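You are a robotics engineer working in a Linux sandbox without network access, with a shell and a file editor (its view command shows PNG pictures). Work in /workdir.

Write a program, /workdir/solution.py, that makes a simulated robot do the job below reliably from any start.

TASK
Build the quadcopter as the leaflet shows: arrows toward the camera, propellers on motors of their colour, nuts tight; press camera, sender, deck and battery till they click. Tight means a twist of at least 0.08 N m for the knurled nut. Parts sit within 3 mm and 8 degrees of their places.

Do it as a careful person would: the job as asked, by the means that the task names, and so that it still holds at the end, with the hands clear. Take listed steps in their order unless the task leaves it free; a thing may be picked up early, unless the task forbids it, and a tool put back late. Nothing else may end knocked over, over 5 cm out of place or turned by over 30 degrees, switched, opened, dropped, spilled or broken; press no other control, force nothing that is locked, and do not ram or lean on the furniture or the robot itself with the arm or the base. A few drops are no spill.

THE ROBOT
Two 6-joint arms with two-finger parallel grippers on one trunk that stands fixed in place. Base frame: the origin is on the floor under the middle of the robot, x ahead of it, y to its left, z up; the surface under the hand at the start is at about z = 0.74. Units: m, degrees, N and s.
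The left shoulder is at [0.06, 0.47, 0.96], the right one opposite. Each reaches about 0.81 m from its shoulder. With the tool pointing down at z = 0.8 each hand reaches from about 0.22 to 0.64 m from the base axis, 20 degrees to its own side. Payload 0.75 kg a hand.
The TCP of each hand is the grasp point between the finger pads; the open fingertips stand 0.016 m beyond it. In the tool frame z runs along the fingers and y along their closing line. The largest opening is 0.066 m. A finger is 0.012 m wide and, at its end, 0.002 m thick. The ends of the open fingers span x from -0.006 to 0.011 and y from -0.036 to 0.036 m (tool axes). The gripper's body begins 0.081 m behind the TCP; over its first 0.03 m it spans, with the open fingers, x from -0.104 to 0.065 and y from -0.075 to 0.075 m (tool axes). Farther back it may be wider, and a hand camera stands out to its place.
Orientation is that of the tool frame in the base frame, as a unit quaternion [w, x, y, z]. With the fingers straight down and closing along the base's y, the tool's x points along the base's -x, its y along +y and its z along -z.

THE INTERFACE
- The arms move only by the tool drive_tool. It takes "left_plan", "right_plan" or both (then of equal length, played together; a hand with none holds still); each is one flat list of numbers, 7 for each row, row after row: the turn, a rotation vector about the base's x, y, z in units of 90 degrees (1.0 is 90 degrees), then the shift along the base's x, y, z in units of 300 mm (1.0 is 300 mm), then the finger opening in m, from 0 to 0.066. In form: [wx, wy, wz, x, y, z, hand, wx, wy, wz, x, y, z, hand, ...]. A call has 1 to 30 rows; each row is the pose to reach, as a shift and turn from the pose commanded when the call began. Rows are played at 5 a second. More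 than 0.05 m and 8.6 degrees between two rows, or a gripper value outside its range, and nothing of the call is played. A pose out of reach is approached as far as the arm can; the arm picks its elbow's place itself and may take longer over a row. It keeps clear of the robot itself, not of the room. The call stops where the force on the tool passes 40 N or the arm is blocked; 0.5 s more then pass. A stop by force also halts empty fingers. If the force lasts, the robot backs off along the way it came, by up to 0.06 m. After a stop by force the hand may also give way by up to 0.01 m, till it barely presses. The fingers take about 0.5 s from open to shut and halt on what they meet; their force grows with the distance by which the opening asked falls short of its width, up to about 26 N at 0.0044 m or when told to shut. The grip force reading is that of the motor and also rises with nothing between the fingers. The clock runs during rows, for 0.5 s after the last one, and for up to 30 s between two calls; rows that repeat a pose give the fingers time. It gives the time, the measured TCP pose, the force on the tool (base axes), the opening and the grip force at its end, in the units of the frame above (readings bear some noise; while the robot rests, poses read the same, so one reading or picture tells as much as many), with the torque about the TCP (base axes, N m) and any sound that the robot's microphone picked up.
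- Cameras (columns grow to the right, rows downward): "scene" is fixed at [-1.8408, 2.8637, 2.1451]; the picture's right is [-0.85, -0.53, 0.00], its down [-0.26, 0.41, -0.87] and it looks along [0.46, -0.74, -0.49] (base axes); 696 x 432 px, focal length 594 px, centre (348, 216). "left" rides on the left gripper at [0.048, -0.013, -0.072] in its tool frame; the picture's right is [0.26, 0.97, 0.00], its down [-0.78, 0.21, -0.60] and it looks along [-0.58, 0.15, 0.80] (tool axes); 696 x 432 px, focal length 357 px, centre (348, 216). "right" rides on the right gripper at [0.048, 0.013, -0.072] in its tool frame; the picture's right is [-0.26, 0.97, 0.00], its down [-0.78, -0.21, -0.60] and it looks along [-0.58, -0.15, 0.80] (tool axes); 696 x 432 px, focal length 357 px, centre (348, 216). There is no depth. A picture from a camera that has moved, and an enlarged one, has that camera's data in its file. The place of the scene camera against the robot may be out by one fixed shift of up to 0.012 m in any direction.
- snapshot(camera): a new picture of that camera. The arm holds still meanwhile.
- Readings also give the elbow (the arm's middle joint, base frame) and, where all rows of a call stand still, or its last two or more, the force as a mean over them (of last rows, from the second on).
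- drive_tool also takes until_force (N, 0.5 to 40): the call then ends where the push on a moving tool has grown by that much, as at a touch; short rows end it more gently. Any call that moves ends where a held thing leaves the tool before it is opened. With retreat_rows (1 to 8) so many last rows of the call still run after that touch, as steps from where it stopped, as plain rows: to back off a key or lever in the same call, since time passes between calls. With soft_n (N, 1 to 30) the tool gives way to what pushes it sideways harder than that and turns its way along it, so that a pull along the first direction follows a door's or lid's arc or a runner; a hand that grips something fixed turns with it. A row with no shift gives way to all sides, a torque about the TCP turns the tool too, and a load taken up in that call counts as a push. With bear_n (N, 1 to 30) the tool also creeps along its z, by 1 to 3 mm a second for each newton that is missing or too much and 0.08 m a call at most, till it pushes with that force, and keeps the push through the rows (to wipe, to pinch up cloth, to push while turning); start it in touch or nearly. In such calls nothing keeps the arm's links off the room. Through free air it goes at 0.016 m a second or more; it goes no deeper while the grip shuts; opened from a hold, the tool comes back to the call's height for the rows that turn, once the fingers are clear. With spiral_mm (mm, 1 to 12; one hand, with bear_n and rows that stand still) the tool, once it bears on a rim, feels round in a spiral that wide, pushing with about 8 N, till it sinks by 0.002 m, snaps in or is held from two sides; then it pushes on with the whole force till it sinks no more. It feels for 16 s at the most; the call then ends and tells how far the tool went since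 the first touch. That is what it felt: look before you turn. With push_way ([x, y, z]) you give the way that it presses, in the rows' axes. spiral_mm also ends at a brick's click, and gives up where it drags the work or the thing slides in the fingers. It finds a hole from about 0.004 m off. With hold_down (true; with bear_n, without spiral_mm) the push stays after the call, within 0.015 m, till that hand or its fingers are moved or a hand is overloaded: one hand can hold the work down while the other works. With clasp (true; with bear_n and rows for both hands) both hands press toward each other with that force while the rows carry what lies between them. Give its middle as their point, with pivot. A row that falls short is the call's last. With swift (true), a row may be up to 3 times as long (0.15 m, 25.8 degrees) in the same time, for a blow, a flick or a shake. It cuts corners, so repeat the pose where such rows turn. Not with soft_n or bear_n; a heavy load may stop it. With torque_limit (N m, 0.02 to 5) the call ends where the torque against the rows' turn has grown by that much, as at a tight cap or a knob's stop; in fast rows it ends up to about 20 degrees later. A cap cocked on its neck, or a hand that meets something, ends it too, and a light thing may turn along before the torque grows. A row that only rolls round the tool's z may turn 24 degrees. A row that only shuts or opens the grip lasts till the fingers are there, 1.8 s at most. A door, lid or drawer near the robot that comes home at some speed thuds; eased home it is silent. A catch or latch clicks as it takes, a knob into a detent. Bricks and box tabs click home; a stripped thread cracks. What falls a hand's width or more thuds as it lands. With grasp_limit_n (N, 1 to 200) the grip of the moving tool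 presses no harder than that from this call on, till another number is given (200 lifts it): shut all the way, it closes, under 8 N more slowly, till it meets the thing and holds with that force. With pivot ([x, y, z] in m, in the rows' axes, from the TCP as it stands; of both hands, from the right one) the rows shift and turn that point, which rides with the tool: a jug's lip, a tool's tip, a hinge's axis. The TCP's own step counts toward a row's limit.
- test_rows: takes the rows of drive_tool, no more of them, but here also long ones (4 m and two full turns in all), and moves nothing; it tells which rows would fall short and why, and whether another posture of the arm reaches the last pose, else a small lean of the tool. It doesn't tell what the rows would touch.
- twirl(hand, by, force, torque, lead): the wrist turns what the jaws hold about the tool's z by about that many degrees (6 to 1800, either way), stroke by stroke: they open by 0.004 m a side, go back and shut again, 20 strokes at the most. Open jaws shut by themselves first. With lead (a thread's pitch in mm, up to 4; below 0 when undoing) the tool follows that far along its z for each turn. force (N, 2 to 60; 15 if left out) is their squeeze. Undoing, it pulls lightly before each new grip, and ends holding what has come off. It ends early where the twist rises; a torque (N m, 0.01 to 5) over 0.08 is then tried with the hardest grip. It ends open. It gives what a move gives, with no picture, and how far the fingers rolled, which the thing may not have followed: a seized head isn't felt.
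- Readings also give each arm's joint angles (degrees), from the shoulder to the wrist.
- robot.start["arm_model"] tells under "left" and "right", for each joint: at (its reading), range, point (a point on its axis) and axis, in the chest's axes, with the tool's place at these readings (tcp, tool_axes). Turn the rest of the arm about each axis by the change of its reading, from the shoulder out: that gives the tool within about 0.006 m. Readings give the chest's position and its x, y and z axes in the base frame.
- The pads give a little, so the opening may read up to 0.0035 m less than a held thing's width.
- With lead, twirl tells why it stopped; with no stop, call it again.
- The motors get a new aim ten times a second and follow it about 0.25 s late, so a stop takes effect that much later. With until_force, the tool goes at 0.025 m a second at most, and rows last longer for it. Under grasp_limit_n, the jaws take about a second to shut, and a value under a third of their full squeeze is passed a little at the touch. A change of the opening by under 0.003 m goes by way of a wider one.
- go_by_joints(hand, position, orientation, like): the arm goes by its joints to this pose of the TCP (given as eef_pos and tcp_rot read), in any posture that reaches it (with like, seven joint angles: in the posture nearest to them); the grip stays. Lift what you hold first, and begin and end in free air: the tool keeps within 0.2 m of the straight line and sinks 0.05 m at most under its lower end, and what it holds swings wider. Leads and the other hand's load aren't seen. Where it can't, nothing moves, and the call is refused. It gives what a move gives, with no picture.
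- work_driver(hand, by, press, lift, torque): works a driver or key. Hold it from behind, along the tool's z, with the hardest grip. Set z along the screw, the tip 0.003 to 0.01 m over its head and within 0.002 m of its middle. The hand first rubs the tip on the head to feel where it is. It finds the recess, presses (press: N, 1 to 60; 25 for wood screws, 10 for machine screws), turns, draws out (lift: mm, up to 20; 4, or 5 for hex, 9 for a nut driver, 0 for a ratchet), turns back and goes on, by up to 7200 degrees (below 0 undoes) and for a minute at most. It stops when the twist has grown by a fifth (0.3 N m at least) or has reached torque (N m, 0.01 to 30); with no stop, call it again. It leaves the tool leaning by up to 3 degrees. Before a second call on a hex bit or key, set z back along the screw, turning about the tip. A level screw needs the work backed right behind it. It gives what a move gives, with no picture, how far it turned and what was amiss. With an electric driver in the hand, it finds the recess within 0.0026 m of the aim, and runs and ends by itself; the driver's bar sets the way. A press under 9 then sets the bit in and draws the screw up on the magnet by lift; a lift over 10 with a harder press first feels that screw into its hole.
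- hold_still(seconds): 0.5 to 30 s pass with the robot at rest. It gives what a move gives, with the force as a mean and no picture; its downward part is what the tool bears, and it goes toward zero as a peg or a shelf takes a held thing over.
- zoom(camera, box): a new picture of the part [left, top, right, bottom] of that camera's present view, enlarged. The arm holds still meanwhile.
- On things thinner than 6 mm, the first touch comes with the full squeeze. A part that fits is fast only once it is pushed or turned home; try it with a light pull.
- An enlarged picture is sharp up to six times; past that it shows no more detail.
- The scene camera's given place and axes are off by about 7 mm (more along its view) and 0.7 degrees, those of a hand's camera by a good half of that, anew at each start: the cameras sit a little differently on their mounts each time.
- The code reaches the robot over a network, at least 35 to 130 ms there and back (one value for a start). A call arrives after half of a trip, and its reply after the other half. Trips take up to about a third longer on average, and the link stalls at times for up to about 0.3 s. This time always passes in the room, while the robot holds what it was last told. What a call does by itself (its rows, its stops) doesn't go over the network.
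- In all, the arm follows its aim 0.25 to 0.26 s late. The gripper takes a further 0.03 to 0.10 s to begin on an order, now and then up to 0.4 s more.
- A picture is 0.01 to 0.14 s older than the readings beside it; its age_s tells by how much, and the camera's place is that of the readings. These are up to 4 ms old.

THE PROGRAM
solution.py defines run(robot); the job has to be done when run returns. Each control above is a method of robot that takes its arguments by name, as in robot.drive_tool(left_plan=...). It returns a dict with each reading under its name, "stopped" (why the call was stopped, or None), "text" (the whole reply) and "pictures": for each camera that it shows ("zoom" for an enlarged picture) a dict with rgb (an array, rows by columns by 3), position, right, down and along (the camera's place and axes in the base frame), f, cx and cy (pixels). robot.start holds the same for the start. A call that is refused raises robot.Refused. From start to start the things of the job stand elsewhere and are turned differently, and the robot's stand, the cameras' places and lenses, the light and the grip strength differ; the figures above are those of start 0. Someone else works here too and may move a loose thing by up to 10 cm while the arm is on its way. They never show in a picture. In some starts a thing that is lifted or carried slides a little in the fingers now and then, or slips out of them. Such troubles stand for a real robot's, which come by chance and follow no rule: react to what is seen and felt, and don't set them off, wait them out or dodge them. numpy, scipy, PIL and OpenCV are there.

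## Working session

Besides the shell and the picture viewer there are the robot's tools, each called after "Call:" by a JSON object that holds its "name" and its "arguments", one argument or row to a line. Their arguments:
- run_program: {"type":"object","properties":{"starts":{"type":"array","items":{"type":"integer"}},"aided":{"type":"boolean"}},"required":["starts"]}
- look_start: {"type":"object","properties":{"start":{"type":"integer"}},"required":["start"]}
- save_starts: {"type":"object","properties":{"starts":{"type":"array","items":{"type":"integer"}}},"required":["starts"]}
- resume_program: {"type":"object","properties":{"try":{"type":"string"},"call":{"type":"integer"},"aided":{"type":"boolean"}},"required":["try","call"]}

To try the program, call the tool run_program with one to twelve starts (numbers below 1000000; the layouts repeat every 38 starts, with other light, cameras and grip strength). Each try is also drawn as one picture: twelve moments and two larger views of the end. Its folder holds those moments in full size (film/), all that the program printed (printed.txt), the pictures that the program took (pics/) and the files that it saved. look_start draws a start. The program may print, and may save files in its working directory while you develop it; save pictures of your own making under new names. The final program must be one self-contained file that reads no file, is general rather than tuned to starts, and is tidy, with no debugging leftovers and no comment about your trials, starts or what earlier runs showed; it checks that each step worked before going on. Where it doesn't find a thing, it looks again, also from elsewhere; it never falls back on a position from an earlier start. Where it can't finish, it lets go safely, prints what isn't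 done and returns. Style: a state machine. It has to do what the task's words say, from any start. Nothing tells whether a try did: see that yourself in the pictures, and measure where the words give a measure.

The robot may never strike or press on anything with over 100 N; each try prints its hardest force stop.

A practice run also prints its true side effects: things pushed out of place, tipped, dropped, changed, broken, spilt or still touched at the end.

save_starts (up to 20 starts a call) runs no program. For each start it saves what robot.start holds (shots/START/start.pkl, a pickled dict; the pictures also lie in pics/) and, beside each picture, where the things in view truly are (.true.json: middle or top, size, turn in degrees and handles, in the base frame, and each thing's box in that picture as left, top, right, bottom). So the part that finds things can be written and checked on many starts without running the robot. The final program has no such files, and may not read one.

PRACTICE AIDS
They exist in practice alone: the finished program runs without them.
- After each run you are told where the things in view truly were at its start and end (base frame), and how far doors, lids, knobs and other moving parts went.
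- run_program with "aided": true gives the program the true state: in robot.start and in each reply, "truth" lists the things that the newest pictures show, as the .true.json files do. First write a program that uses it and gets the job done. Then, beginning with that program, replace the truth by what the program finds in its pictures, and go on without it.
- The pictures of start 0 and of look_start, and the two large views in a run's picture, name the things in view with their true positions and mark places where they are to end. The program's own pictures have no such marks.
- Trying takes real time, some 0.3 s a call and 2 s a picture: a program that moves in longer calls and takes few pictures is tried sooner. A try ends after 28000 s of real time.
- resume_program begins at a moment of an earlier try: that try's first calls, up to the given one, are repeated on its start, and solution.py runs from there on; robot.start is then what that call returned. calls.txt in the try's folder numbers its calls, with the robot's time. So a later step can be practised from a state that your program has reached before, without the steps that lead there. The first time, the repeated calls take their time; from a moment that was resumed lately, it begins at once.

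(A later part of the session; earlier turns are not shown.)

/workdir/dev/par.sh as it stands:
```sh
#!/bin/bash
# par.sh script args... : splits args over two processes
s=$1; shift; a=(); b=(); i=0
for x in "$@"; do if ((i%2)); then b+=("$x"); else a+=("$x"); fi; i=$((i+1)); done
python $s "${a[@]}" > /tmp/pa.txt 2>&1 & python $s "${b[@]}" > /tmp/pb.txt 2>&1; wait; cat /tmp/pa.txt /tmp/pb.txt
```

Call:
{"name": "run_program", "arguments": {
  "starts": [224,225,226,227,228,229,230,231,232,233,234,235]
}}

```text
start 224: the program ran to its end; ended at 1352 s after 1212 calls; force stops 0; side effects: none; picture: runs/042_start224/film.png
truly, at the start (base frame, m): quadcopter frame middle [0.532, -0.083, 0.763], turned 172.0 degrees; red power board middle [0.417, 0.179, 0.754], turned -3.0 degrees; orange stack spacer middle [0.486, 0.175, 0.753], turned -93.0 degrees; blue flight board middle [0.556, 0.171, 0.754], turned -93.0 degrees; purple standoff middle [0.422, 0.065, 0.754], turned 40.0 degrees; purple standoff middle [0.452, 0.295, 0.758], turned 24.0 degrees; purple standoff middle [0.64, 0.16, 0.758], turned -70.0 degrees; blue propeller middle [0.419, -0.389, 0.756], turned -83.0 degrees; green propeller middle [0.55, -0.387, 0.756], turned -94.0 degrees; blue propeller middle [0.616, -0.385, 0.756], turned -85.0 degrees; green propeller middle [0.484, -0.388, 0.756], turned -96.0 degrees; white flight camera middle [0.37, 0.029, 0.75], turned -164.0 degrees; silver video sender middle [0.372, 0.082, 0.762], turned 174.0 degrees; top deck middle [0.573, 0.305, 0.757], turned -55.0 degrees; yellow flight battery middle [0.394, 0.421, 0.755], turned 25.0 degrees; knurled nut middle [0.33, -0.361, 0.746], turned -98.0 degrees
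truly, at the end (base frame, m): quadcopter frame middle [0.42, -0.127, 0.763], turned 89.0 degrees; red power board middle [0.42, -0.127, 0.754], turned 89.0 degrees; orange stack spacer middle [0.42, -0.127, 0.759], turned -1.0 degrees; blue flight board middle [0.42, -0.127, 0.765], turned 89.0 degrees; purple standoff middle [0.374, -0.109, 0.765], turned -155.0 degrees; purple standoff middle [0.466, -0.11, 0.765], turned 112.0 degrees; blue propeller middle [0.501, -0.21, 0.774], turned 89.0 degrees; green propeller middle [0.337, -0.207, 0.774], turned -92.0 degrees; blue propeller middle [0.339, -0.044, 0.774], turned 89.0 degrees; green propeller middle [0.503, -0.046, 0.774], turned 89.0 degrees; white flight camera middle [0.489, -0.128, 0.761], turned 89.0 degrees; silver video sender middle [0.356, -0.126, 0.773], turned 88.0 degrees; top deck middle [0.42, -0.127, 0.785], turned -91.0 degrees; yellow flight battery middle [0.42, -0.127, 0.797], turned -91.0 degrees; knurled nut middle [0.503, -0.046, 0.784], turned 102.0 degrees; knurled nut middle [0.501, -0.21, 0.784], turned 100.0 degrees
The camera has clicked.
The sender has clicked.
The deck has clicked.
A nut is tight at 0.14 N m.
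A nut is tight at 0.13 N m.
A nut is tight at 0.13 N m.
A nut is tight at 0.15 N m.
The battery has clicked.
The quadcopter is built.

start 225: the program ran to its end; ended at 1293 s after 1115 calls; force stops 0; side effects: none; picture: runs/042_start225/film.png
truly, at the start (base frame, m): quadcopter frame middle [0.53, -0.111, 0.763], turned -79.0 degrees; red power board middle [0.41, 0.115, 0.754], turned 0.0 degrees; orange stack spacer middle [0.48, 0.115, 0.753], turned -90.0 degrees; blue flight board middle [0.55, 0.115, 0.754], turned -90.0 degrees; purple standoff middle [0.477, 0.153, 0.758], turned -96.0 degrees; purple standoff middle [0.348, 0.075, 0.754], turned 47.0 degrees; purple standoff middle [0.357, 0.027, 0.754], turned 28.0 degrees; blue propeller middle [0.395, -0.443, 0.756], turned -77.0 degrees; green propeller middle [0.526, -0.427, 0.756], turned -88.0 degrees; blue propeller middle [0.592, -0.419, 0.756], turned -79.0 degrees; green propeller middle [0.46, -0.435, 0.756], turned -90.0 degrees; white flight camera middle [0.331, 0.178, 0.75], turned 85.0 degrees; silver video sender middle [0.364, -0.034, 0.762], turned -16.0 degrees; top deck middle [0.56, 0.26, 0.757], turned -90.0 degrees; yellow flight battery middle [0.548, 0.173, 0.759], turned -83.0 degrees; knurled nut middle [0.621, -0.326, 0.75], turned -12.0 degrees
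truly, at the end (base frame, m): quadcopter frame middle [0.447, -0.152, 0.763], turned 77.0 degrees; red power board middle [0.447, -0.152, 0.754], turned 77.0 degrees; orange stack spacer middle [0.447, -0.152, 0.759], turned 167.0 degrees; blue flight board middle [0.447, -0.152, 0.765], turned 77.0 degrees; purple standoff middle [0.406, -0.125, 0.765], turned -101.0 degrees; purple standoff middle [0.488, -0.179, 0.765], turned -46.0 degrees; purple standoff middle [0.398, -0.158, 0.765], turned 104.0 degrees; purple standoff middle [0.496, -0.146, 0.765], turned -101.0 degrees; blue propeller middle [0.509, -0.25, 0.774], turned 78.0 degrees; green propeller middle [0.349, -0.214, 0.774], turned -103.0 degrees; blue propeller middle [0.385, -0.054, 0.774], turned 77.0 degrees; green propeller middle [0.545, -0.091, 0.774], turned -102.0 degrees; white flight camera middle [0.514, -0.168, 0.761], turned 77.0 degrees; silver video sender middle [0.385, -0.138, 0.773], turned 77.0 degrees; top deck middle [0.447, -0.152, 0.785], turned -103.0 degrees; yellow flight battery middle [0.447, -0.152, 0.797], turned 78.0 degrees
The camera has clicked.
The sender has clicked.
The deck has clicked.
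A nut is tight at 0.18 N m.
A nut is tight at 0.17 N m.
A nut is tight at 0.18 N m.
A nut is tight at 0.16 N m.
The battery has clicked.
The quadcopter is built.

start 226: the program ran to its end; ended at 1156 s after 1026 calls; force stops 0; side effects: none; picture: runs/042_start226/film.png
truly, at the start (base frame, m): quadcopter frame middle [0.474, -0.043, 0.763], turned -91.0 degrees; red power board middle [0.365, 0.163, 0.754], turned 0.0 degrees; orange stack spacer middle [0.435, 0.162, 0.753], turned -90.0 degrees; blue flight board middle [0.505, 0.162, 0.754], turned -90.0 degrees; purple standoff middle [0.293, 0.143, 0.754], turned 90.0 degrees; purple standoff middle [0.303, 0.037, 0.754], turned -132.0 degrees; purple standoff middle [0.561, 0.113, 0.758], turned -143.0 degrees; blue propeller middle [0.352, -0.37, 0.756], turned -84.0 degrees; blue propeller middle [0.55, -0.369, 0.756], turned -86.0 degrees; green propeller middle [0.418, -0.37, 0.756], turned -97.0 degrees; white flight camera middle [0.358, 0.433, 0.75], turned -173.0 degrees; silver video sender middle [0.345, 0.334, 0.766], turned -65.0 degrees; top deck middle [0.479, 0.291, 0.756], turned -145.0 degrees; yellow flight battery middle [0.557, 0.176, 0.759], turned -3.0 degrees; knurled nut middle [0.323, -0.185, 0.746], turned -90.0 degrees; knurled nut middle [0.626, -0.32, 0.746], turned 15.0 degrees
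truly, at the end (base frame, m): quadcopter frame middle [0.367, 0.003, 0.763], turned -92.0 degrees; red power board middle [0.367, 0.002, 0.754], turned -91.0 degrees; orange stack spacer middle [0.367, 0.002, 0.759], turned 178.0 degrees; blue flight board middle [0.366, 0.002, 0.765], turned -92.0 degrees; purple standoff middle [0.413, 0.018, 0.765], turned 112.0 degrees; purple standoff middle [0.321, 0.021, 0.765], turned -37.0 degrees; blue propeller middle [0.446, -0.082, 0.774], turned -91.0 degrees; green propeller middle [0.451, 0.082, 0.774], turned -92.0 degrees; blue propeller middle [0.287, 0.087, 0.774], turned 89.0 degrees; green propeller middle [0.283, -0.077, 0.774], turned -90.0 degrees; white flight camera middle [0.298, 0.005, 0.761], turned -92.0 degrees; silver video sender middle [0.431, 0.001, 0.773], turned -90.0 degrees; top deck middle [0.367, 0.003, 0.785], turned -92.0 degrees; yellow flight battery middle [0.367, 0.003, 0.797], turned 88.0 degrees; knurled nut middle [0.446, -0.082, 0.784], turned -84.0 degrees; knurled nut middle [0.282, -0.077, 0.784], turned -3.0 degrees
The camera has clicked.
The sender has clicked.
The deck has clicked.
A nut is tight at 0.19 N m.
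A nut is tight at 0.13 N m.
A nut is tight at 0.14 N m.
A nut is tight at 0.19 N m.
The battery has clicked.
The quadcopter is built.

start 227: the program ran to its end; ended at 1259 s after 1072 calls; force stops 0; side effects: none; picture: runs/042_start227/film.png
truly, at the start (base frame, m): quadcopter frame middle [0.443, -0.066, 0.763], turned -45.0 degrees; red power board middle [0.36, 0.165, 0.754], turned 0.0 degrees; orange stack spacer middle [0.43, 0.165, 0.753], turned -90.0 degrees; blue flight board middle [0.5, 0.165, 0.754], turned -90.0 degrees; purple standoff middle [0.423, 0.286, 0.758], turned -5.0 degrees; purple standoff middle [0.57, 0.099, 0.754], turned -39.0 degrees; purple standoff middle [0.275, 0.157, 0.754], turned -143.0 degrees; purple standoff middle [0.461, 0.262, 0.758], turned 139.0 degrees; blue propeller middle [0.351, -0.393, 0.756], turned -85.0 degrees; green propeller middle [0.483, -0.395, 0.756], turned -96.0 degrees; blue propeller middle [0.549, -0.395, 0.756], turned -87.0 degrees; green propeller middle [0.417, -0.394, 0.756], turned -98.0 degrees; white flight camera middle [0.291, 0.119, 0.75], turned 19.0 degrees; top deck middle [0.51, 0.31, 0.757], turned -90.0 degrees; yellow flight battery middle [0.52, 0.235, 0.759], turned -90.0 degrees; knurled nut middle [0.612, -0.204, 0.746], turned -95.0 degrees
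truly, at the end (base frame, m): quadcopter frame middle [0.37, -0.004, 0.763], turned -8.0 degrees; red power board middle [0.37, -0.004, 0.754], turned -8.0 degrees; orange stack spacer middle [0.37, -0.004, 0.759], turned 172.0 degrees; blue flight board middle [0.37, -0.003, 0.765], turned -8.0 degrees; purple standoff middle [0.36, 0.044, 0.765], turned -87.0 degrees; purple standoff middle [0.381, -0.052, 0.765], turned -90.0 degrees; purple standoff middle [0.347, -0.048, 0.765], turned -120.0 degrees; blue propeller middle [0.278, -0.074, 0.774], turned 173.0 degrees; green propeller middle [0.3, 0.088, 0.774], turned 173.0 degrees; blue propeller middle [0.462, 0.066, 0.774], turned 174.0 degrees; white flight camera middle [0.361, -0.072, 0.761], turned -8.0 degrees; silver video sender middle [0.378, 0.06, 0.773], turned 172.0 degrees; top deck middle [0.37, -0.004, 0.785], turned 172.0 degrees; yellow flight battery middle [0.37, -0.004, 0.797], turned 172.0 degrees; knurled nut middle [0.462, 0.067, 0.784], turned -74.0 degrees; knurled nut middle [0.278, -0.074, 0.784], turned 137.0 degrees
The camera holds against a pull.
The sender has clicked.
The deck has clicked.
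A nut is tight at 0.18 N m.
A nut is tight at 0.20 N m.
A nut is tight at 0.12 N m.
A nut is tight at 0.12 N m.
The battery has clicked.
The quadcopter is built.

start 228: the program ran to its end; ended at 1353 s after 1165 calls; force stops 0; side effects: none; picture: runs/042_start228/film.png
truly, at the start (base frame, m): quadcopter frame middle [0.445, 0.056, 0.763], turned 76.0 degrees; red power board middle [0.36, 0.265, 0.754], turned 0.0 degrees; orange stack spacer middle [0.43, 0.265, 0.753], turned -90.0 degrees; blue flight board middle [0.5, 0.265, 0.754], turned -90.0 degrees; purple standoff middle [0.499, 0.497, 0.754], turned -113.0 degrees; purple standoff middle [0.611, 0.346, 0.754], turned -101.0 degrees; blue propeller middle [0.371, -0.297, 0.756], turned -87.0 degrees; green propeller middle [0.503, -0.304, 0.756], turned -98.0 degrees; blue propeller middle [0.569, -0.308, 0.756], turned -89.0 degrees; green propeller middle [0.437, -0.301, 0.756], turned -100.0 degrees; white flight camera middle [0.413, 0.443, 0.754], turned 51.0 degrees; silver video sender middle [0.453, 0.479, 0.762], turned 118.0 degrees; top deck middle [0.51, 0.41, 0.757], turned -90.0 degrees; yellow flight battery middle [0.52, 0.335, 0.759], turned -90.0 degrees; knurled nut middle [0.587, -0.169, 0.75], turned -161.0 degrees; knurled nut middle [0.417, -0.168, 0.75], turned 178.0 degrees
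truly, at the end (base frame, m): quadcopter frame middle [0.403, -0.013, 0.763], turned -154.0 degrees; red power board middle [0.403, -0.012, 0.754], turned -154.0 degrees; orange stack spacer middle [0.403, -0.012, 0.759], turned 116.0 degrees; blue flight board middle [0.403, -0.012, 0.765], turned -154.0 degrees; purple standoff middle [0.409, -0.062, 0.765], turned 62.0 degrees; purple standoff middle [0.368, 0.022, 0.765], turned 58.0 degrees; blue propeller middle [0.44, 0.097, 0.774], turned 26.0 degrees; green propeller middle [0.513, -0.05, 0.774], turned 27.0 degrees; blue propeller middle [0.366, -0.123, 0.774], turned 25.0 degrees; green propeller middle [0.293, 0.025, 0.774], turned 26.0 degrees; white flight camera middle [0.373, 0.049, 0.761], turned -154.0 degrees; silver video sender middle [0.432, -0.07, 0.773], turned 27.0 degrees; top deck middle [0.403, -0.013, 0.785], turned 26.0 degrees; yellow flight battery middle [0.403, -0.013, 0.797], turned -154.0 degrees; knurled nut middle [0.366, -0.123, 0.784], turned 152.0 degrees; knurled nut middle [0.294, 0.025, 0.784], turned 167.0 degrees
APPROACH: the power board is not where it was
GRASP: the flight board is not where it was
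The camera has clicked.
The sender has clicked.
CARRY: the deck slipped out of the fingers
INSPECT: the deck is not where it was
The deck has clicked.
A nut is tight at 0.14 N m.
A nut is tight at 0.15 N m.
A nut is tight at 0.12 N m.
A nut is tight at 0.21 N m.
The battery has clicked.
The quadcopter is built.

start 229: the program ran to its end; ended at 1387 s after 1159 calls; force stops 0; side effects: none; picture: runs/042_start229/film.png
truly, at the start (base frame, m): quadcopter frame middle [0.378, -0.119, 0.763], turned -95.0 degrees; red power board middle [0.36, 0.115, 0.754], turned 0.0 degrees; orange stack spacer middle [0.43, 0.115, 0.753], turned -90.0 degrees; blue flight board middle [0.5, 0.115, 0.754], turned -90.0 degrees; purple standoff middle [0.279, 0.207, 0.754], turned 54.0 degrees; purple standoff middle [0.425, 0.064, 0.758], turned 77.0 degrees; purple standoff middle [0.316, 0.111, 0.758], turned -157.0 degrees; purple standoff middle [0.41, 0.382, 0.754], turned 63.0 degrees; blue propeller middle [0.374, -0.451, 0.756], turned -77.0 degrees; green propeller middle [0.505, -0.436, 0.756], turned -88.0 degrees; blue propeller middle [0.57, -0.428, 0.756], turned -79.0 degrees; green propeller middle [0.439, -0.443, 0.756], turned -90.0 degrees; white flight camera middle [0.292, 0.018, 0.75], turned 27.0 degrees; silver video sender middle [0.413, 0.328, 0.762], turned 4.0 degrees; top deck middle [0.564, -0.013, 0.746], turned -51.0 degrees; yellow flight battery middle [0.496, 0.185, 0.759], turned -61.0 degrees
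truly, at the end (base frame, m): quadcopter frame middle [0.371, -0.186, 0.763], turned -4.0 degrees; red power board middle [0.371, -0.186, 0.754], turned -4.0 degrees; orange stack spacer middle [0.371, -0.186, 0.759], turned 86.0 degrees; purple standoff middle [0.391, -0.141, 0.765], turned -120.0 degrees; purple standoff middle [0.385, -0.233, 0.765], turned 46.0 degrees; purple standoff middle [0.351, -0.23, 0.765], turned 160.0 degrees; purple standoff middle [0.357, -0.139, 0.765], turned -60.0 degrees; blue propeller middle [0.284, -0.262, 0.774], turned -3.0 degrees; green propeller middle [0.295, -0.099, 0.774], turned 177.0 degrees; blue propeller middle [0.458, -0.109, 0.774], turned -3.0 degrees; green propeller middle [0.448, -0.273, 0.774], turned 177.0 degrees; white flight camera middle [0.367, -0.255, 0.761], turned -4.0 degrees; silver video sender middle [0.375, -0.122, 0.773], turned -3.0 degrees; top deck middle [0.371, -0.186, 0.785], turned -4.0 degrees; yellow flight battery middle [0.371, -0.186, 0.797], turned 176.0 degrees; knurled nut middle [0.458, -0.109, 0.784], turned -73.0 degrees
The camera has clicked.
The sender has clicked.
The deck holds against a pull.
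A nut is tight at 0.13 N m.
A nut is tight at 0.14 N m.
A nut is tight at 0.13 N m.
A nut is tight at 0.20 N m.
The battery has clicked.
The quadcopter is built.

start 230: the program ran to its end; ended at 1552 s after 1275 calls; force stops 0; side effects: none; picture: runs/042_start230/film.png
truly, at the start (base frame, m): quadcopter frame middle [0.478, -0.093, 0.763], turned -90.0 degrees; red power board middle [0.353, 0.14, 0.754], turned -3.0 degrees; orange stack spacer middle [0.423, 0.137, 0.753], turned -93.0 degrees; blue flight board middle [0.493, 0.133, 0.754], turned -93.0 degrees; purple standoff middle [0.382, 0.087, 0.758], turned 64.0 degrees; purple standoff middle [0.394, 0.322, 0.758], turned 30.0 degrees; purple standoff middle [0.322, 0.26, 0.758], turned 135.0 degrees; blue propeller middle [0.355, -0.463, 0.756], turned -84.0 degrees; green propeller middle [0.487, -0.464, 0.756], turned -95.0 degrees; blue propeller middle [0.553, -0.464, 0.756], turned -86.0 degrees; green propeller middle [0.421, -0.463, 0.756], turned -97.0 degrees; white flight camera middle [0.301, 0.027, 0.75], turned 65.0 degrees; silver video sender middle [0.292, -0.05, 0.762], turned 59.0 degrees; top deck middle [0.51, 0.278, 0.757], turned -93.0 degrees; yellow flight battery middle [0.566, 0.151, 0.759], turned -179.0 degrees; knurled nut middle [0.326, -0.11, 0.746], turned -140.0 degrees
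truly, at the end (base frame, m): quadcopter frame middle [0.41, -0.172, 0.763], turned 22.0 degrees; red power board middle [0.41, -0.172, 0.754], turned 22.0 degrees; orange stack spacer middle [0.409, -0.171, 0.759], turned 22.0 degrees; blue flight board middle [0.409, -0.172, 0.765], turned 22.0 degrees; purple standoff middle [0.377, -0.135, 0.765], turned 13.0 degrees; purple standoff middle [0.409, -0.123, 0.765], turned -1.0 degrees; purple standoff middle [0.412, -0.221, 0.765], turned 35.0 degrees; purple standoff middle [0.442, -0.208, 0.765], turned -168.0 degrees; blue propeller middle [0.365, -0.279, 0.774], turned 22.0 degrees; green propeller middle [0.303, -0.127, 0.774], turned -157.0 degrees; blue propeller middle [0.454, -0.065, 0.774], turned 22.0 degrees; green propeller middle [0.516, -0.216, 0.774], turned -157.0 degrees; white flight camera middle [0.436, -0.235, 0.761], turned 23.0 degrees; silver video sender middle [0.385, -0.112, 0.773], turned 23.0 degrees; top deck middle [0.41, -0.172, 0.785], turned -158.0 degrees; yellow flight battery middle [0.41, -0.172, 0.797], turned -158.0 degrees
APPROACH: the power board is not where it was
CARRY: the spacer slipped out of the fingers
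GRASP: the camera is not where it was
The camera has clicked.
The sender has clicked.
INSERT: the standoff does not go in
The deck has clicked.
A nut is tight at 0.12 N m.
A nut is tight at 0.14 N m.
A nut is tight at 0.12 N m.
A nut is tight at 0.18 N m.
The battery has clicked.
The quadcopter is built.

start 231: the program ran to its end; ended at 1347 s after 1114 calls; force stops 0; side effects: none; picture: runs/042_start231/film.png
truly, at the start (base frame, m): quadcopter frame middle [0.532, -0.113, 0.763], turned -91.0 degrees; red power board middle [0.41, 0.115, 0.754], turned 0.0 degrees; orange stack spacer middle [0.48, 0.115, 0.753], turned -90.0 degrees; blue flight board middle [0.55, 0.115, 0.754], turned -90.0 degrees; purple standoff middle [0.617, 0.144, 0.758], turned -45.0 degrees; purple standoff middle [0.378, 0.252, 0.758], turned 36.0 degrees; purple standoff middle [0.417, 0.074, 0.758], turned 46.0 degrees; blue propeller middle [0.406, -0.43, 0.756], turned -84.0 degrees; green propeller middle [0.538, -0.43, 0.756], turned -95.0 degrees; blue propeller middle [0.604, -0.43, 0.756], turned -86.0 degrees; green propeller middle [0.472, -0.43, 0.756], turned -97.0 degrees; white flight camera middle [0.367, -0.024, 0.75], turned 152.0 degrees; top deck middle [0.592, 0.211, 0.75], turned 77.0 degrees; yellow flight battery middle [0.452, 0.382, 0.755], turned -22.0 degrees; knurled nut middle [0.382, -0.143, 0.746], turned -37.0 degrees; knurled nut middle [0.682, -0.399, 0.746], turned 127.0 degrees
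truly, at the end (base frame, m): quadcopter frame middle [0.433, -0.136, 0.763], turned 178.0 degrees; red power board middle [0.433, -0.136, 0.754], turned 178.0 degrees; orange stack spacer middle [0.433, -0.136, 0.759], turned -92.0 degrees; blue flight board middle [0.433, -0.136, 0.765], turned 178.0 degrees; purple standoff middle [0.415, -0.181, 0.765], turned -158.0 degrees; purple standoff middle [0.418, -0.089, 0.765], turned 179.0 degrees; purple standoff middle [0.448, -0.182, 0.765], turned 165.0 degrees; blue propeller middle [0.518, -0.057, 0.774], turned -2.0 degrees; green propeller middle [0.512, -0.221, 0.774], turned -2.0 degrees; blue propeller middle [0.348, -0.215, 0.774], turned 179.0 degrees; green propeller middle [0.354, -0.051, 0.774], turned -1.0 degrees; white flight camera middle [0.436, -0.067, 0.761], turned 179.0 degrees; silver video sender middle [0.431, -0.2, 0.773], turned 178.0 degrees; top deck middle [0.433, -0.136, 0.785], turned 178.0 degrees; yellow flight battery middle [0.433, -0.136, 0.797], turned -2.0 degrees; knurled nut middle [0.354, -0.051, 0.784], turned 31.0 degrees
The camera has clicked.
The sender has clicked.
The deck has clicked.
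A nut is tight at 0.19 N m.
A nut is tight at 0.13 N m.
A nut is tight at 0.15 N m.
GRASP: the fingers did not get round the nut
A nut is tight at 0.12 N m.
The battery has clicked.
The quadcopter is built.

start 232: the program ran to its end; ended at 1392 s after 1236 calls; force stops 0; side effects: none; picture: runs/042_start232/film.png
truly, at the start (base frame, m): quadcopter frame middle [0.552, -0.094, 0.763], turned -85.0 degrees; red power board middle [0.41, 0.115, 0.754], turned 0.0 degrees; orange stack spacer middle [0.48, 0.115, 0.753], turned -90.0 degrees; blue flight board middle [0.55, 0.115, 0.754], turned -90.0 degrees; purple standoff middle [0.38, 0.245, 0.758], turned -48.0 degrees; purple standoff middle [0.412, 0.263, 0.758], turned 144.0 degrees; purple standoff middle [0.354, -0.046, 0.754], turned 141.0 degrees; blue propeller middle [0.421, -0.447, 0.756], turned -86.0 degrees; green propeller middle [0.553, -0.452, 0.756], turned -97.0 degrees; blue propeller middle [0.619, -0.454, 0.756], turned -88.0 degrees; green propeller middle [0.487, -0.449, 0.756], turned -99.0 degrees; white flight camera middle [0.378, -0.165, 0.75], turned -8.0 degrees; silver video sender middle [0.602, 0.092, 0.766], turned -155.0 degrees; top deck middle [0.531, 0.229, 0.755], turned -22.0 degrees; yellow flight battery middle [0.513, 0.342, 0.755], turned 96.0 degrees; knurled nut middle [0.473, -0.252, 0.746], turned 101.0 degrees
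truly, at the end (base frame, m): quadcopter frame middle [0.432, -0.177, 0.763], turned 99.0 degrees; red power board middle [0.432, -0.176, 0.754], turned 99.0 degrees; orange stack spacer middle [0.432, -0.176, 0.759], turned 9.0 degrees; blue flight board middle [0.432, -0.177, 0.765], turned 99.0 degrees; purple standoff middle [0.389, -0.2, 0.765], turned -22.0 degrees; purple standoff middle [0.384, -0.166, 0.765], turned -160.0 degrees; purple standoff middle [0.475, -0.153, 0.765], turned -137.0 degrees; blue propeller middle [0.526, -0.245, 0.774], turned -81.0 degrees; green propeller middle [0.364, -0.27, 0.774], turned -82.0 degrees; blue propeller middle [0.338, -0.108, 0.774], turned 98.0 degrees; green propeller middle [0.501, -0.083, 0.774], turned 97.0 degrees; white flight camera middle [0.5, -0.166, 0.761], turned 99.0 degrees; silver video sender middle [0.369, -0.186, 0.773], turned -81.0 degrees; top deck middle [0.432, -0.177, 0.785], turned 99.0 degrees; yellow flight battery middle [0.432, -0.177, 0.797], turned -81.0 degrees; knurled nut middle [0.364, -0.27, 0.784], turned 105.0 degrees
The camera has clicked.
PULL: the sender does not click
PULL: the sender does not click
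The sender holds against a pull.
The deck has clicked.
A nut is tight at 0.13 N m.
A nut is tight at 0.20 N m.
A nut is tight at 0.15 N m.
A nut is tight at 0.21 N m.
The battery has clicked.
The quadcopter is built.

start 233: the program ran to its end; ended at 1250 s after 1101 calls; force stops 0; side effects: none; picture: runs/042_start233/film.png
truly, at the start (base frame, m): quadcopter frame middle [0.522, -0.008, 0.763], turned 180.0 degrees; red power board middle [0.36, 0.265, 0.754], turned 0.0 degrees; orange stack spacer middle [0.43, 0.265, 0.753], turned -90.0 degrees; blue flight board middle [0.5, 0.265, 0.754], turned -90.0 degrees; purple standoff middle [0.278, 0.405, 0.754], turned -17.0 degrees; purple standoff middle [0.521, 0.386, 0.758], turned 84.0 degrees; purple standoff middle [0.32, 0.454, 0.758], turned -87.0 degrees; purple standoff middle [0.596, 0.233, 0.758], turned -146.0 degrees; blue propeller middle [0.383, -0.283, 0.756], turned -83.0 degrees; green propeller middle [0.515, -0.281, 0.756], turned -94.0 degrees; blue propeller middle [0.581, -0.281, 0.756], turned -85.0 degrees; green propeller middle [0.449, -0.282, 0.756], turned -96.0 degrees; white flight camera middle [0.349, -0.088, 0.75], turned 60.0 degrees; silver video sender middle [0.392, -0.042, 0.762], turned -139.0 degrees; top deck middle [0.394, 0.494, 0.746], turned -84.0 degrees; yellow flight battery middle [0.333, 0.162, 0.755], turned 100.0 degrees
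truly, at the end (base frame, m): quadcopter frame middle [0.374, -0.017, 0.763], turned 7.0 degrees; red power board middle [0.374, -0.016, 0.754], turned 7.0 degrees; orange stack spacer middle [0.374, -0.016, 0.759], turned 97.0 degrees; blue flight board middle [0.374, -0.016, 0.765], turned 7.0 degrees; purple standoff middle [0.363, -0.064, 0.765], turned 170.0 degrees; purple standoff middle [0.352, 0.026, 0.765], turned 136.0 degrees; blue propeller middle [0.303, -0.108, 0.774], turned -173.0 degrees; green propeller middle [0.283, 0.054, 0.774], turned -173.0 degrees; blue propeller middle [0.445, 0.075, 0.774], turned 8.0 degrees; green propeller middle [0.466, -0.088, 0.774], turned -172.0 degrees; white flight camera middle [0.383, -0.085, 0.761], turned 7.0 degrees; silver video sender middle [0.366, 0.047, 0.773], turned 8.0 degrees; top deck middle [0.374, -0.017, 0.785], turned -173.0 degrees; yellow flight battery middle [0.374, -0.017, 0.797], turned 7.0 degrees; knurled nut middle [0.283, 0.054, 0.784], turned 69.0 degrees; knurled nut middle [0.466, -0.088, 0.784], turned 149.0 degrees
The camera has clicked.
The sender has clicked.
The deck has clicked.
GRASP: the nut is not where it was
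A nut is tight at 0.16 N m.
A nut is tight at 0.14 N m.
A nut is tight at 0.17 N m.
A nut is tight at 0.18 N m.
The battery has clicked.
The quadcopter is built.

start 234: the program ran to its end; ended at 1241 s after 1039 calls; force stops 0; side effects: none; picture: runs/042_start234/film.png
truly, at the start (base frame, m): quadcopter frame middle [0.502, 0.06, 0.763], turned -178.0 degrees; red power board middle [0.36, 0.265, 0.754], turned 0.0 degrees; orange stack spacer middle [0.43, 0.265, 0.753], turned -90.0 degrees; blue flight board middle [0.5, 0.265, 0.754], turned -90.0 degrees; purple standoff middle [0.576, 0.276, 0.758], turned -156.0 degrees; purple standoff middle [0.463, 0.441, 0.758], turned -78.0 degrees; purple standoff middle [0.508, 0.504, 0.754], turned -29.0 degrees; purple standoff middle [0.481, 0.336, 0.758], turned -78.0 degrees; blue propeller middle [0.349, -0.292, 0.756], turned -87.0 degrees; green propeller middle [0.481, -0.299, 0.756], turned -98.0 degrees; blue propeller middle [0.547, -0.303, 0.756], turned -89.0 degrees; green propeller middle [0.415, -0.295, 0.756], turned -100.0 degrees; white flight camera middle [0.355, 0.121, 0.75], turned 97.0 degrees; silver video sender middle [0.541, 0.236, 0.766], turned -75.0 degrees; top deck middle [0.389, 0.526, 0.746], turned 91.0 degrees; yellow flight battery middle [0.551, 0.366, 0.759], turned 77.0 degrees
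truly, at the end (base frame, m): quadcopter frame middle [0.352, -0.029, 0.763], turned 179.0 degrees; red power board middle [0.352, -0.028, 0.754], turned 179.0 degrees; orange stack spacer middle [0.352, -0.028, 0.759], turned 89.0 degrees; blue flight board middle [0.352, -0.028, 0.765], turned 179.0 degrees; purple standoff middle [0.336, 0.017, 0.765], turned 51.0 degrees; purple standoff middle [0.334, -0.074, 0.765], turned 81.0 degrees; purple standoff middle [0.369, -0.075, 0.765], turned 143.0 degrees; blue propeller middle [0.436, 0.052, 0.774], turned 178.0 degrees; green propeller middle [0.272, 0.054, 0.774], turned 178.0 degrees; blue propeller middle [0.269, -0.109, 0.774], turned 179.0 degrees; green propeller middle [0.433, -0.112, 0.774], turned 178.0 degrees; white flight camera middle [0.354, 0.04, 0.761], turned 179.0 degrees; silver video sender middle [0.351, -0.093, 0.773], turned 179.0 degrees; top deck middle [0.352, -0.029, 0.785], turned -1.0 degrees; yellow flight battery middle [0.352, -0.029, 0.797], turned -1.0 degrees; knurled nut middle [0.436, 0.051, 0.784], turned -18.0 degrees
The camera has clicked.
The sender has clicked.
The deck has clicked.
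A nut is tight at 0.13 N m.
A nut is tight at 0.14 N m.
A nut is tight at 0.12 N m.
A nut is tight at 0.15 N m.
The battery has clicked.
The quadcopter is built.

start 235: the program ran to its end; ended at 1197 s after 1029 calls; force stops 0; side effects: none; picture: runs/042_start235/film.png
truly, at the start (base frame, m): quadcopter frame middle [0.443, -0.063, 0.763], turned 80.0 degrees; red power board middle [0.31, 0.165, 0.754], turned 0.0 degrees; orange stack spacer middle [0.38, 0.165, 0.753], turned -90.0 degrees; blue flight board middle [0.45, 0.165, 0.754], turned -90.0 degrees; purple standoff middle [0.432, 0.378, 0.754], turned -80.0 degrees; purple standoff middle [0.498, 0.097, 0.754], turned -133.0 degrees; purple standoff middle [0.6, 0.242, 0.754], turned 47.0 degrees; purple standoff middle [0.408, 0.378, 0.754], turned 82.0 degrees; blue propeller middle [0.329, -0.399, 0.756], turned -81.0 degrees; blue propeller middle [0.526, -0.389, 0.756], turned -83.0 degrees; green propeller middle [0.395, -0.395, 0.756], turned -94.0 degrees; white flight camera middle [0.375, 0.436, 0.75], turned 172.0 degrees; silver video sender middle [0.306, 0.042, 0.762], turned -83.0 degrees; top deck middle [0.46, 0.31, 0.757], turned -90.0 degrees; yellow flight battery middle [0.511, 0.229, 0.759], turned 83.0 degrees; knurled nut middle [0.433, -0.229, 0.746], turned -165.0 degrees
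truly, at the end (base frame, m): quadcopter frame middle [0.345, -0.028, 0.763], turned -82.0 degrees; red power board middle [0.345, -0.028, 0.754], turned -82.0 degrees; orange stack spacer middle [0.344, -0.028, 0.759], turned -82.0 degrees; blue flight board middle [0.345, -0.028, 0.765], turned -82.0 degrees; purple standoff middle [0.297, -0.017, 0.765], turned -166.0 degrees; purple standoff middle [0.393, -0.038, 0.765], turned 137.0 degrees; purple standoff middle [0.388, -0.005, 0.765], turned 44.0 degrees; blue propeller middle [0.252, 0.042, 0.774], turned -79.0 degrees; green propeller middle [0.414, 0.064, 0.774], turned 98.0 degrees; blue propeller middle [0.437, -0.098, 0.774], turned -83.0 degrees; green propeller middle [0.274, -0.12, 0.774], turned -82.0 degrees; white flight camera middle [0.276, -0.037, 0.761], turned -82.0 degrees; silver video sender middle [0.408, -0.019, 0.773], turned -83.0 degrees; top deck middle [0.345, -0.028, 0.785], turned -82.0 degrees; yellow flight battery middle [0.345, -0.028, 0.797], turned 98.0 degrees; knurled nut middle [0.437, -0.098, 0.784], turned -75.0 degrees
The camera has clicked.
The sender has clicked.
The deck has clicked.
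A nut is tight at 0.16 N m.
A nut is tight at 0.16 N m.
A nut is tight at 0.12 N m.
A nut is tight at 0.13 N m.
The battery has clicked.
The quadcopter is built.
```

```bash
cd /workdir/dev; A="042_start224:420:-127:89 042_start225:447:-152:77 042_start226:367:3:-92 042_start227:370:-4:-8 042_start228:403:-13:-154 042_start229:371:-186:-4 042_start230:410:-172:22 042_start231:433:-136:178 042_start232:432:-177:99 042_start233:374:-17:7 042_start234:352:-29:179 042_start235:345:-28:-82"; ./par.sh t_end.py $A 2>&1 | head -40; ./par.sh t_so.py $A 2>&1 | head -40
```

```text
042_start224 4 so 0.94@0.6 so 0.96@0.7 so 0.88@0.7 so 0.71@0.6 nut dz+0.2 q0.72 nut dz+0.1 q0.76 nut dz+0.2 q0.83 nut dz+0.6 q0.71
042_start226 4 so 0.84@0.6 so 0.58@0.4 so 0.90@0.0 so 0.88@0.7 nut dz+0.1 q0.72 nut dz+0.2 q0.73 nut dz+0.3 q0.80 nut dz+0.1 q0.78
042_start228 4 so 0.74@0.4 so 0.77@0.8 so 0.82@0.7 so 0.79@0.6 nut dz+0.2 q0.81 nut dz+0.5 q0.83 nut dz+0.0 q0.72 nut dz+0.1 q0.73
042_start230 4 so 0.83@0.8 so 0.93@0.6 so 0.90@0.7 so 0.94@0.8 nut dz+0.4 q0.67 nut dz+0.4 q0.82 nut dz+0.3 q0.66 nut dz+0.6 q0.73
042_start232 4 so 0.90@0.7 so 0.96@0.8 so 0.80@0.8 so 0.62@0.7 nut dz+0.4 q0.80 nut dz+0.2 q0.77 nut dz+0.2 q0.79 nut dz+0.3 q0.72
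042_start234 4 so 0.64@0.3 so 0.70@0.7 so 0.78@0.7 so 0.01@0.1 nut dz+1.0 q0.80 nut dz+0.1 q0.81 nut dz-0.0 q0.75 nut dz+0.6 q0.68
042_start225 4 so 0.73@0.3 so 0.98@0.8 so 0.94@0.8 so 0.69@0.7 nut dz+0.7 q0.64 nut dz+0.3 q0.69 nut dz+0.1 q0.67 nut dz+0.8 q0.62
042_start227 4 so 0.70@0.7 so 0.56@0.3 so 0.15@0.1 so 0.85@0.7 nut dz-0.0 q0.67 nut dz+1.4 q0.76 nut dz+0.8 q0.68 nut dz-0.4 q0.63
042_start229 4 so 0.78@0.8 so 0.86@0.6 so 0.92@0.7 so 0.94@0.7 nut dz-0.0 q0.71 nut dz+0.5 q0.82 nut dz+0.3 q0.80 nut dz+0.2 q0.74
042_start231 4 so 0.85@0.8 so 0.97@0.8 so 0.88@0.8 so 0.75@0.7 nut dz+0.4 q0.78 nut dz+0.3 q0.82 nut dz+0.3 q0.65 nut dz+0.4 q0.72
042_start233 4 so 0.92@0.8 so 1.00@0.0 so 0.83@0.1 so 0.95@0.7 nut dz+0.1 q0.74 nut dz+0.6 q0.78 nut dz+1.0 q0.81 nut dz+0.1 q0.74
042_start235 4 so 0.70@0.5 so 0.58@0.4 so 0.81@0.6 so 0.89@0.7 nut dz+0.2 q0.90 nut dz-0.0 q0.69 nut dz+0.0 q0.78 nut dz+0.2 q0.75
042_start224 0.93@0.6 0.96@0.7 0.88@0.7 0.71@0.6
042_start226 0.84@0.6 0.88@0.7 0.90@0.8 0.71@0.6
042_start228 0.75@0.4 0.77@0.8 0.82@0.7 0.79@0.6
042_start230 0.83@0.8 0.81@0.5 0.91@0.7 0.72@0.7
042_start232 0.89@0.7 0.66@0.2 0.80@0.7 0.62@0.7
042_start234 0.82@0.8 0.86@0.6 0.75@0.6 0.72@0.4
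042_start225 0.72@0.7 0.98@0.8 0.95@0.8 0.72@0.7
042_start227 0.71@0.7 0.91@0.6 0.91@0.6 0.84@0.7
042_start229 0.79@0.8 0.86@0.6 0.69@0.7 0.82@0.7
042_start231 0.85@0.8 0.97@0.8 0.88@0.8 0.75@0.7
042_start233 0.94@0.6 0.90@0.7 0.90@0.7 0.95@0.7
042_start235 0.85@0.6 0.89@0.7 0.81@0.6 0.90@0.8
```

```bash
cd /workdir/runs; head -c 1200 042_start232/calls.txt; echo; for s in 224 225 226 227 228 229 230 231 232 233 234 235; do echo $s $(grep -ci click 042_start$s/calls.txt) $(grep -ci thud 042_start$s/calls.txt); done; ls 042_start232; cat /workdir/src/k_job.py | wc
```

```text
1 3.2 s drive_tool
2 4.0 s go_by_joints
3 5.8 s drive_tool
4 6.5 s go_by_joints
5 7.7 s drive_tool
6 7.8 s snapshot
7 9.4 s drive_tool
8 9.4 s snapshot
9 10.8 s drive_tool
10 10.8 s snapshot
11 12.4 s drive_tool
12 12.5 s snapshot
13 13.7 s drive_tool
14 13.8 s snapshot
15 15.3 s drive_tool
16 15.4 s snapshot
17 16.8 s drive_tool
18 16.8 s snapshot
19 18.3 s drive_tool
20 18.4 s snapshot
21 20.0 s drive_tool
22 20.0 s snapshot
23 21.4 s drive_tool
24 21.5 s snapshot
25 22.9 s drive_tool
26 23.0 s snapshot
27 26.8 s drive_tool
28 28.0 s drive_tool
29 28.0 s snapshot
30 29.6 s drive_tool
31 29.7 s snapshot
32 31.2 s drive_tool
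33 31.2 s snapshot
34 32.8 s drive_tool
35 32.9 s snapshot
36 34.1 s drive_tool
37 34.1 s snapshot
38 35.8 s drive_tool
39 35.8 s snapshot
40 37.2 s drive_tool
41 37.3 s snapshot
42 38.7 s drive_tool
43 38.7 s snapshot
44 40.3 s drive_tool
45 40.4 s snapshot
46 41.8 s drive_tool
47 41.8 s snapshot
48 43.3 s drive_tool
49 43.4 s snapshot
50 49.5 s drive_tool
51 49.5 s snapshot
52 52.5 s drive_tool
53 52.6 s snapshot
54 54.8 s drive_tool
55 54.8 s snapshot
56 56.6 s drive_tool
57 56.6 s snapshot
58 59.9 s drive_tool
59 60.0 s snapshot
60 62.1 s drive_tool
61 62.1
224 0 0
225 0 0
226 0 0
227 0 0
228 0 0
229 0 0
230 0 0
231 0 0
232 0 0
233 0 0
234 0 0
235 0 0
calls.txt
film
film.png
pics
printed.txt
solution.py
    659    3128   30059
```

```bash
cd /workdir; sed -n 1,340p src/k_job.py
```

```text
# ---------------------------------------------------------------------------- the job

State = enum.Enum('State', 'START SURVEY CALIBRATE CHOOSE SEARCH APPROACH GRASP DRAG CARRY SET_DOWN '
                           'ALIGN FEEL INSERT PRESS PULL RELEASE INSPECT STRAIGHTEN SCREW TIGHTEN '
                           'RECOVER BACK_OUT CHECK FINISH DONE')

SURVEY_POSES = ((0, 230, -22), (0, 420, -20), (-5, 530, -5), (-20, 540, 0), (-22, 430, -20),
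                (-35, 270, -22), (-55, 380, -20), (-40, 480, -15), (-35, 610, 20), (-48, 580, 10),
                (-62, 500, -10))
MOST_MOVES, MOST_SURVEYS, MOST_SWINGS, ENOUGH_EDGES = 30, 5, 6, 55
TIGHT, WRIST_FRICTION, STROKE = 0.08, 0.04, 332


class Job:
    """The state machine. Each state is the method of its name and returns the next state."""

    def __init__(self, robot):
        self.robot, self.room = robot, Room()
        self.hands = [Hand(robot, hand, self.room) for hand in HANDS]
        self.planner = Planner(self.room, self.hands)
        self.calibration = Calibration(self.hands)
        self.steps = leaflet(FRAMES[0])
        self.hand, self.move, self.lost, self.views = self.hands[0], None, None, []
        self.looked, self.moves, self.surveys, self.blind, self.swung = None, 0, 0, 0, []

    def run(self):
        state = State.START
        while state is not State.DONE and self.moves < MOST_MOVES + 10:
            try:
                state = getattr(self, state.name.lower())()
            except (Trouble, ValueError, self.robot.Refused) as trouble:
                print(f'{state.name}: {trouble}')
                self.note_failure(state)
                state = State.RECOVER
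        left = [step.kind.name for step in self.steps if not step.done]
        print('Not done: ' + ', '.join(left) if left else 'The quadcopter is built.')

    # ---- helpers

    def use(self, hand):
        """Makes one hand the working one, with the other out of its way."""
        self.hand = hand
        for other in self.hands:
            if other is not hand:
                other.park()
        return hand

    def nearest_hand(self, point):
        return min(self.hands, key=lambda hand: (not hand.load, norm(point - SHOULDER[hand.hand])))

    def lose(self, thing):
        self.lost = thing
        if thing in self.room.parts:
            self.room.parts.remove(thing)

    def doubt(self, thing):
        """Gives a thing up for lost, and notes that what was seen there may be something else."""
        if thing in self.room.parts:
            self.room.decoys.append(thing.middle)
        self.lose(thing)

    def finished(self, step):
        step.done = True
        self.moves, self.surveys, self.planner.failures = 0, 0, []

    def fitted(self, part, step):
        step.part = part
        self.room.mount(part, step.seat)
        if step.kind is not NUT:
            self.finished(step)

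    def clicked(self):
        step = self.move and self.move.step
        return bool(step and step.kind.clicks and (step.done or 'snap' in self.hand.sounds))

    def loose_nut(self):
        return next((step for step in self.steps if step.part and not step.done), None)

    def crooked_blade(self):
        return next((blade for blade in self.room.blades()
                     if abs(yaw_of(blade.seat)) > 4 and self.swung.count(blade) < MOST_SWINGS), None)

    def note_failure(self, state):
        self.moves += 1
        if state in (State.APPROACH, State.GRASP):
            self.planner.failures.append(self.move.start @ self.move.grasp.T)
        elif state in (State.INSERT, State.PRESS, State.PULL) and self.hand.tries > 1:
            self.planner.failures.append(self.move.goal @ self.move.grasp.T)

    # ---- looking closely

    def showing(self, view):
        """How many of the frame's edge samples should show past the fingers and other things."""
        frame = self.room.frame
        return Outline(frame.shape, frame.T, view, self.room.around(frame)).weight.sum()

    def see(self, thing, views, reach, cov=None, least=0.22):
        """Corrects a thing's pose from close views, the newest first. Gives the quality, 0 if it isn't there."""
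        kind, T = thing.kind, thing.T
        if cov is None:
            T, cov = self.room.expected(thing, reach, views[0])
        turns = [0]
        if reach > 6 and (kind.period or abs(T[2, 2]) < 0.9):
            turns += [-1, 1, -2, 2, -3, 3] if thing is self.room.frame else [-3, 3]
        fit = locate(thing.shape, [nudged(T, [0, 0, k * reach / 7.5, 0, 0, 0]) for k in turns], views, cov,
                     reach, self.room.around(thing))
        if reach > 4 and len(views) == 1:
            least = max(least, 0.25, kind.quality)
        if fit.quality < least or fit.support < 12 or kind is NUT and agreement(NUT.shape, [fit.T], views)[0] < 0.6:
            return 0
        if not kind.period:
            fit.T[:3, :3] = swing(T[:3, 2], fit.T[:3, 2]) @ T[:3, :3]
        self.room.put(thing, fit.T)
        return fit.quality

    def must_see(self, thing, views, reach):
        if not (self.see(thing, views, reach) or self.see(thing, views[:1], 2.5 * reach)):
            self.doubt(thing)
            raise Trouble(f'the {thing.kind.name} is not where it was')

    def see_load(self, view, cov=None):
        """Corrects how the load sits in the fingers. Unless it has slid, its distance is kept."""
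        hand, load, before = self.hand, self.hand.load, self.hand.load.T
        sight, steady = unit(load.middle - view.eye), spread(0.7, 1, 1, 1)
        steady[3:, 3:] -= 0.998 * np.outer(sight, sight)
        quality = self.see(load, [view], 3, steady if cov is None else cov)
        slid = cov is None and norm(difference(load.T, before) / [3, 3, 3, 1, 1, 1]) > 1
        if slid or quality < 0.35:
            self.see(load, [view], 10, spread(8, 8, 4, 3), quality + (-0.02 if slid else 0.08))
        hand.hold = inv(hand.tool) @ load.T

    def see_blades(self, view):
        """Corrects how the mounted propellers are turned, from a view that has just shown the frame."""
        for blade in self.room.blades():
            T = inv(self.room.frame.T) @ true_turn(blade.shape, blade.T, view, self.room.around(blade))
            self.room.mount(blade, pose(blade.seat[:3, 3], rz(wrapped(2 * yaw_of(T)) / 2)))

    def see_assembly(self, reach):
        view = self.hand.look()
        self.must_see(self.room.frame, [view], reach)
        self.see_blades(view)
        return view

    def sits(self, part, seat, view):
        """Whether a part is seen in its seat. Along the line of sight a picture tells less."""
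        misfit = min((difference(T, self.room.frame.T @ seat) for T in part.T @ part.kind.symmetries), key=norm)
        sight = unit(part.middle - view.eye)
        return (norm(misfit[:3]) < 7 and norm(np.cross(misfit[3:], sight)) < 2
                and abs(misfit[3:] @ sight) < (2.8 if np.ptp(part.shape.corners[:, 0]) > 30 else 5))

    def adopt(self, part, view):
        """Takes a part as fitted if it is seen in an open seat and doesn't have to click."""
        for step in self.steps:
            if step.kind is part.kind and not (step.part or step.kind.clicks) and self.sits(part, step.seat, view):
                self.fitted(part, step)
                return True
        return False

    def misfit(self, view):
        """The turn and shift from the load to its seat, as far as a view shows them."""
        frame = self.room.frame
        self.see_load(view)
        if self.showing(view) > ENOUGH_EDGES:
            self.blind = 0 if self.see(frame, [view], 3) or self.see(frame, [view], 7) else self.blind + 1
        if self.blind > 3:
            raise Trouble('the frame is not where it was')
        return difference(frame.T @ self.move.step.seat, self.hand.load.T)

    def over_goal(self, height):
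        """The tool's pose with its load so high over its goal."""
        goal = self.room.frame.T @ self.move.step.seat if self.move.step else self.move.goal
        return raised(goal @ inv(self.hand.hold), height)

    def lifts_frame(self, unseen):
        """Lifts the load a little and looks whether the frame comes with it; if so, sets both down."""
        hand, frame = self.hand, self.room.frame
        hand.bear(1, hand.load.T[:3, 3], rows=2)
        down, standing, seat = hand.tool, frame.T, inv(frame.T) @ hand.load.T
        hand.line(raised(down, 10), 3, free=False)
        view, sightings = hand.look(), [(0.1, unseen)]
        self.see_load(view)
        for T in (standing, hand.load.T @ inv(seat)):
            self.room.put(frame, T)
            quality = self.see(frame, [view], 3, spread(2, 1, 1, 1))
            risen, apart = ((frame.T - standing) @ seat)[2, 3], norm((frame.T @ seat - hand.load.T)[:3, 3])
            sightings.append((quality, apart < max(risen, 4)))
        self.room.put(frame, standing)
        if max(sightings)[1]:
            hand.line(down, 3, free=False)
        return max(sightings)[1]

    def calibrate_on(self, view):
        """Learns from a view from afar if it shows the frame."""
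        frame = self.room.frame
        fit, kind = find_frame(view, spread(3, 10, 50, 10))
        if frame and (fit.quality < 0.3 or kind is not frame.kind):
            fit = locate(frame.shape, [frame.T], [view], spread(2, 3, 10, 5), 15)
        if fit.quality > 0.3:
            if not frame:
                self.room.frame, self.steps = Thing(kind.shape, fit.T, kind), leaflet(kind)
            self.calibration.add(view, fit)
            self.room.frame.T = self.calibration.place

    def take_stock(self, views):
        """Finds the frame again, and missing parts. True if nothing is lost any more."""
        room, frame, before = self.room, self.room.frame, self.room.frame.T
        missing = self.lost and self.lost is not frame and room.missing(self.lost.kind)
        for T in (before, likeliest_place(frame, views)):
            room.put(frame, T)
            near = [view for view in sorted(views, key=self.showing, reverse=True)[:3]
                    if self.showing(view) > ENOUGH_EDGES]
            if near and self.see(frame, near, 8, least=frame.kind.quality):
                room.put(frame, on_table(frame.T))
                room.review_seats(self.steps, near, shaken=self.lost is frame)
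                self.lost = None if self.lost is frame else self.lost
                break
        else:
            room.put(frame, before)
        room.find_parts(views)
        if missing and room.missing(self.lost.kind) < missing:
            self.lost = None
        return not self.lost

    # ---- looking around

    def start(self):
        for hand in self.hands:
            hand.gain = white_balance(self.robot.start['pictures'][hand.hand]['rgb'])
            hand.follow([hand.rest], opening=OPEN)
            hand.jump(hand.rest)
        return State.SURVEY

    def survey(self):
        """Sweeps both hands over the table, each time a little differently."""
        first = not self.room.trays
        self.views, self.surveys = [], self.surveys + 1
        if self.surveys > MOST_SURVEYS:
            self.moves = max(self.moves, MOST_MOVES)
            return State.FINISH
        aside = (0, 1, -1)[(self.surveys - first) % 3]
        for hand in self.hands:
            self.use(hand)
            views = []
            for azimuth, radius, pitch in SURVEY_POSES:
                R = rz((azimuth + 7 * aside) * SIDE[hand.hand])
                T = pose(SHOULDER[hand.hand] + R @ [radius, 0, 30], R @ ry(180 - pitch) @ rz(40 * aside))
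                if first:
                    hand.follow([T], free=False)
                views.append(hand.look() if first else hand.look_from(T))
            if first:
                hand.mount = find_mount(hand.hand, views)
                for view in views:
                    self.calibrate_on(hand.placed(view))
            else:
                views += map(hand.look_from, hand.viewpoints(self.room.frame.middle, 280 + 25 * aside, 3 + abs(aside)))
            self.views += views
        if first:
            return State.CALIBRATE if self.room.frame else State.SURVEY
        self.take_stock(self.views)
        if self.lost is self.room.frame:
            return State.SURVEY
        self.lost = None
        return State.CHOOSE

    def calibrate(self):
        """Views the frame from all round to find the joints' offsets, then maps the table."""
        for hand in self.hands[::-1]:
            for T in self.use(hand).viewpoints(self.room.frame.T[:3, 3], 280, 6):
                self.views.append(hand.look_from(T))
                self.calibrate_on(self.views[-1])
        self.views = [view.arm.placed(view) for view in self.views]
        self.room.survey(self.views)
        self.room.find_parts(self.views)
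        self.room.decoys = list(self.room.strangers(self.views))
        return State.SURVEY if any(map(self.room.missing, KIT)) else State.CHOOSE

    def search(self):
        """Looks round the place where a thing was lost."""
        point = np.r_[self.lost.middle[:2], TABLE]
        if self.room.doubts(point) > 1:
            return State.SURVEY
        hand = self.use(self.nearest_hand(point))
        views = [hand.look_from(T) for T in hand.viewpoints(point, 250, 4)]
        return State.CHOOSE if self.take_stock(views) else State.SURVEY

    def choose(self):
        steps = [step for step in self.steps if not step.done]
        self.views, self.moves = [], self.moves + 1
        if self.moves > MOST_MOVES:
            return State.FINISH
        if self.lost:
            return State.SEARCH
        if self.crooked_blade() and not self.hand.load:
            return State.STRAIGHTEN
        if self.loose_nut() and not self.hand.load:
            return State.SCREW
        if not steps:
            return State.CHECK
        if not self.room.loose(steps[0].kind):
            return State.SURVEY
        self.move = self.planner.plan(steps)
        if self.move:
            self.take_over()
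            return State.CARRY if self.hand.load else State.APPROACH
        print(f'There is no way to fit the {steps[0].kind.name} as things lie.')
        hand = self.use(self.nearest_hand(self.room.frame.middle))
        thing = hand.load or self.room.loose(steps[0].kind)[0]
        if hand.load:
            hand.let_go()
        self.doubt(thing)
        return State.SEARCH

    def take_over(self):
        """Takes on the planned move's hand and its choice among the thing's like-looking poses."""
        self.room.put(self.move.thing, self.move.start)
        if self.use(self.move.hand).load:
            self.hand.hold = inv(self.hand.tool) @ self.move.start

    # ---- picking up

    def approach(self):
        """Goes over the thing and looks whether it is still there, with room round it."""
        hand, move, thing, kind = self.hand, self.move, self.move.thing, self.move.thing.kind
        hand.travel(hand.above(move.start @ move.grasp.T @ pose(-25 * UP), 20), OPEN)
        self.views = [hand.look()]
        self.room.see_trays(self.views[0])
        self.must_see(thing, self.views, 14)
        frame = self.room.frame
        if 0 < norm(frame.middle - thing.middle) < 190 and self.showing(self.views[0]) > 3 * ENOUGH_EDGES:
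            self.must_see(frame, self.views, 5)
        if kind.twins:
            thing.T = true_twin(kind, thing.T, self.views)
        if kind is NUT and abs(thing.T[2, 2]) > 0.9:
            thing.T = true_side(thing.T, self.views)
        if self.adopt(thing, self.views[0]):
            return State.CHOOSE
        tool, heights = thing.T @ move.grasp.T, self.room.heights(self.room.with_riders(thing))
        gap = self.planner.finger_room(tool[None], move.grasp.width, heights)[1][0]
        if norm(difference(thing.T, move.start)) > 12 or not hand.reaches(tool, 21):
            return State.CHOOSE
```

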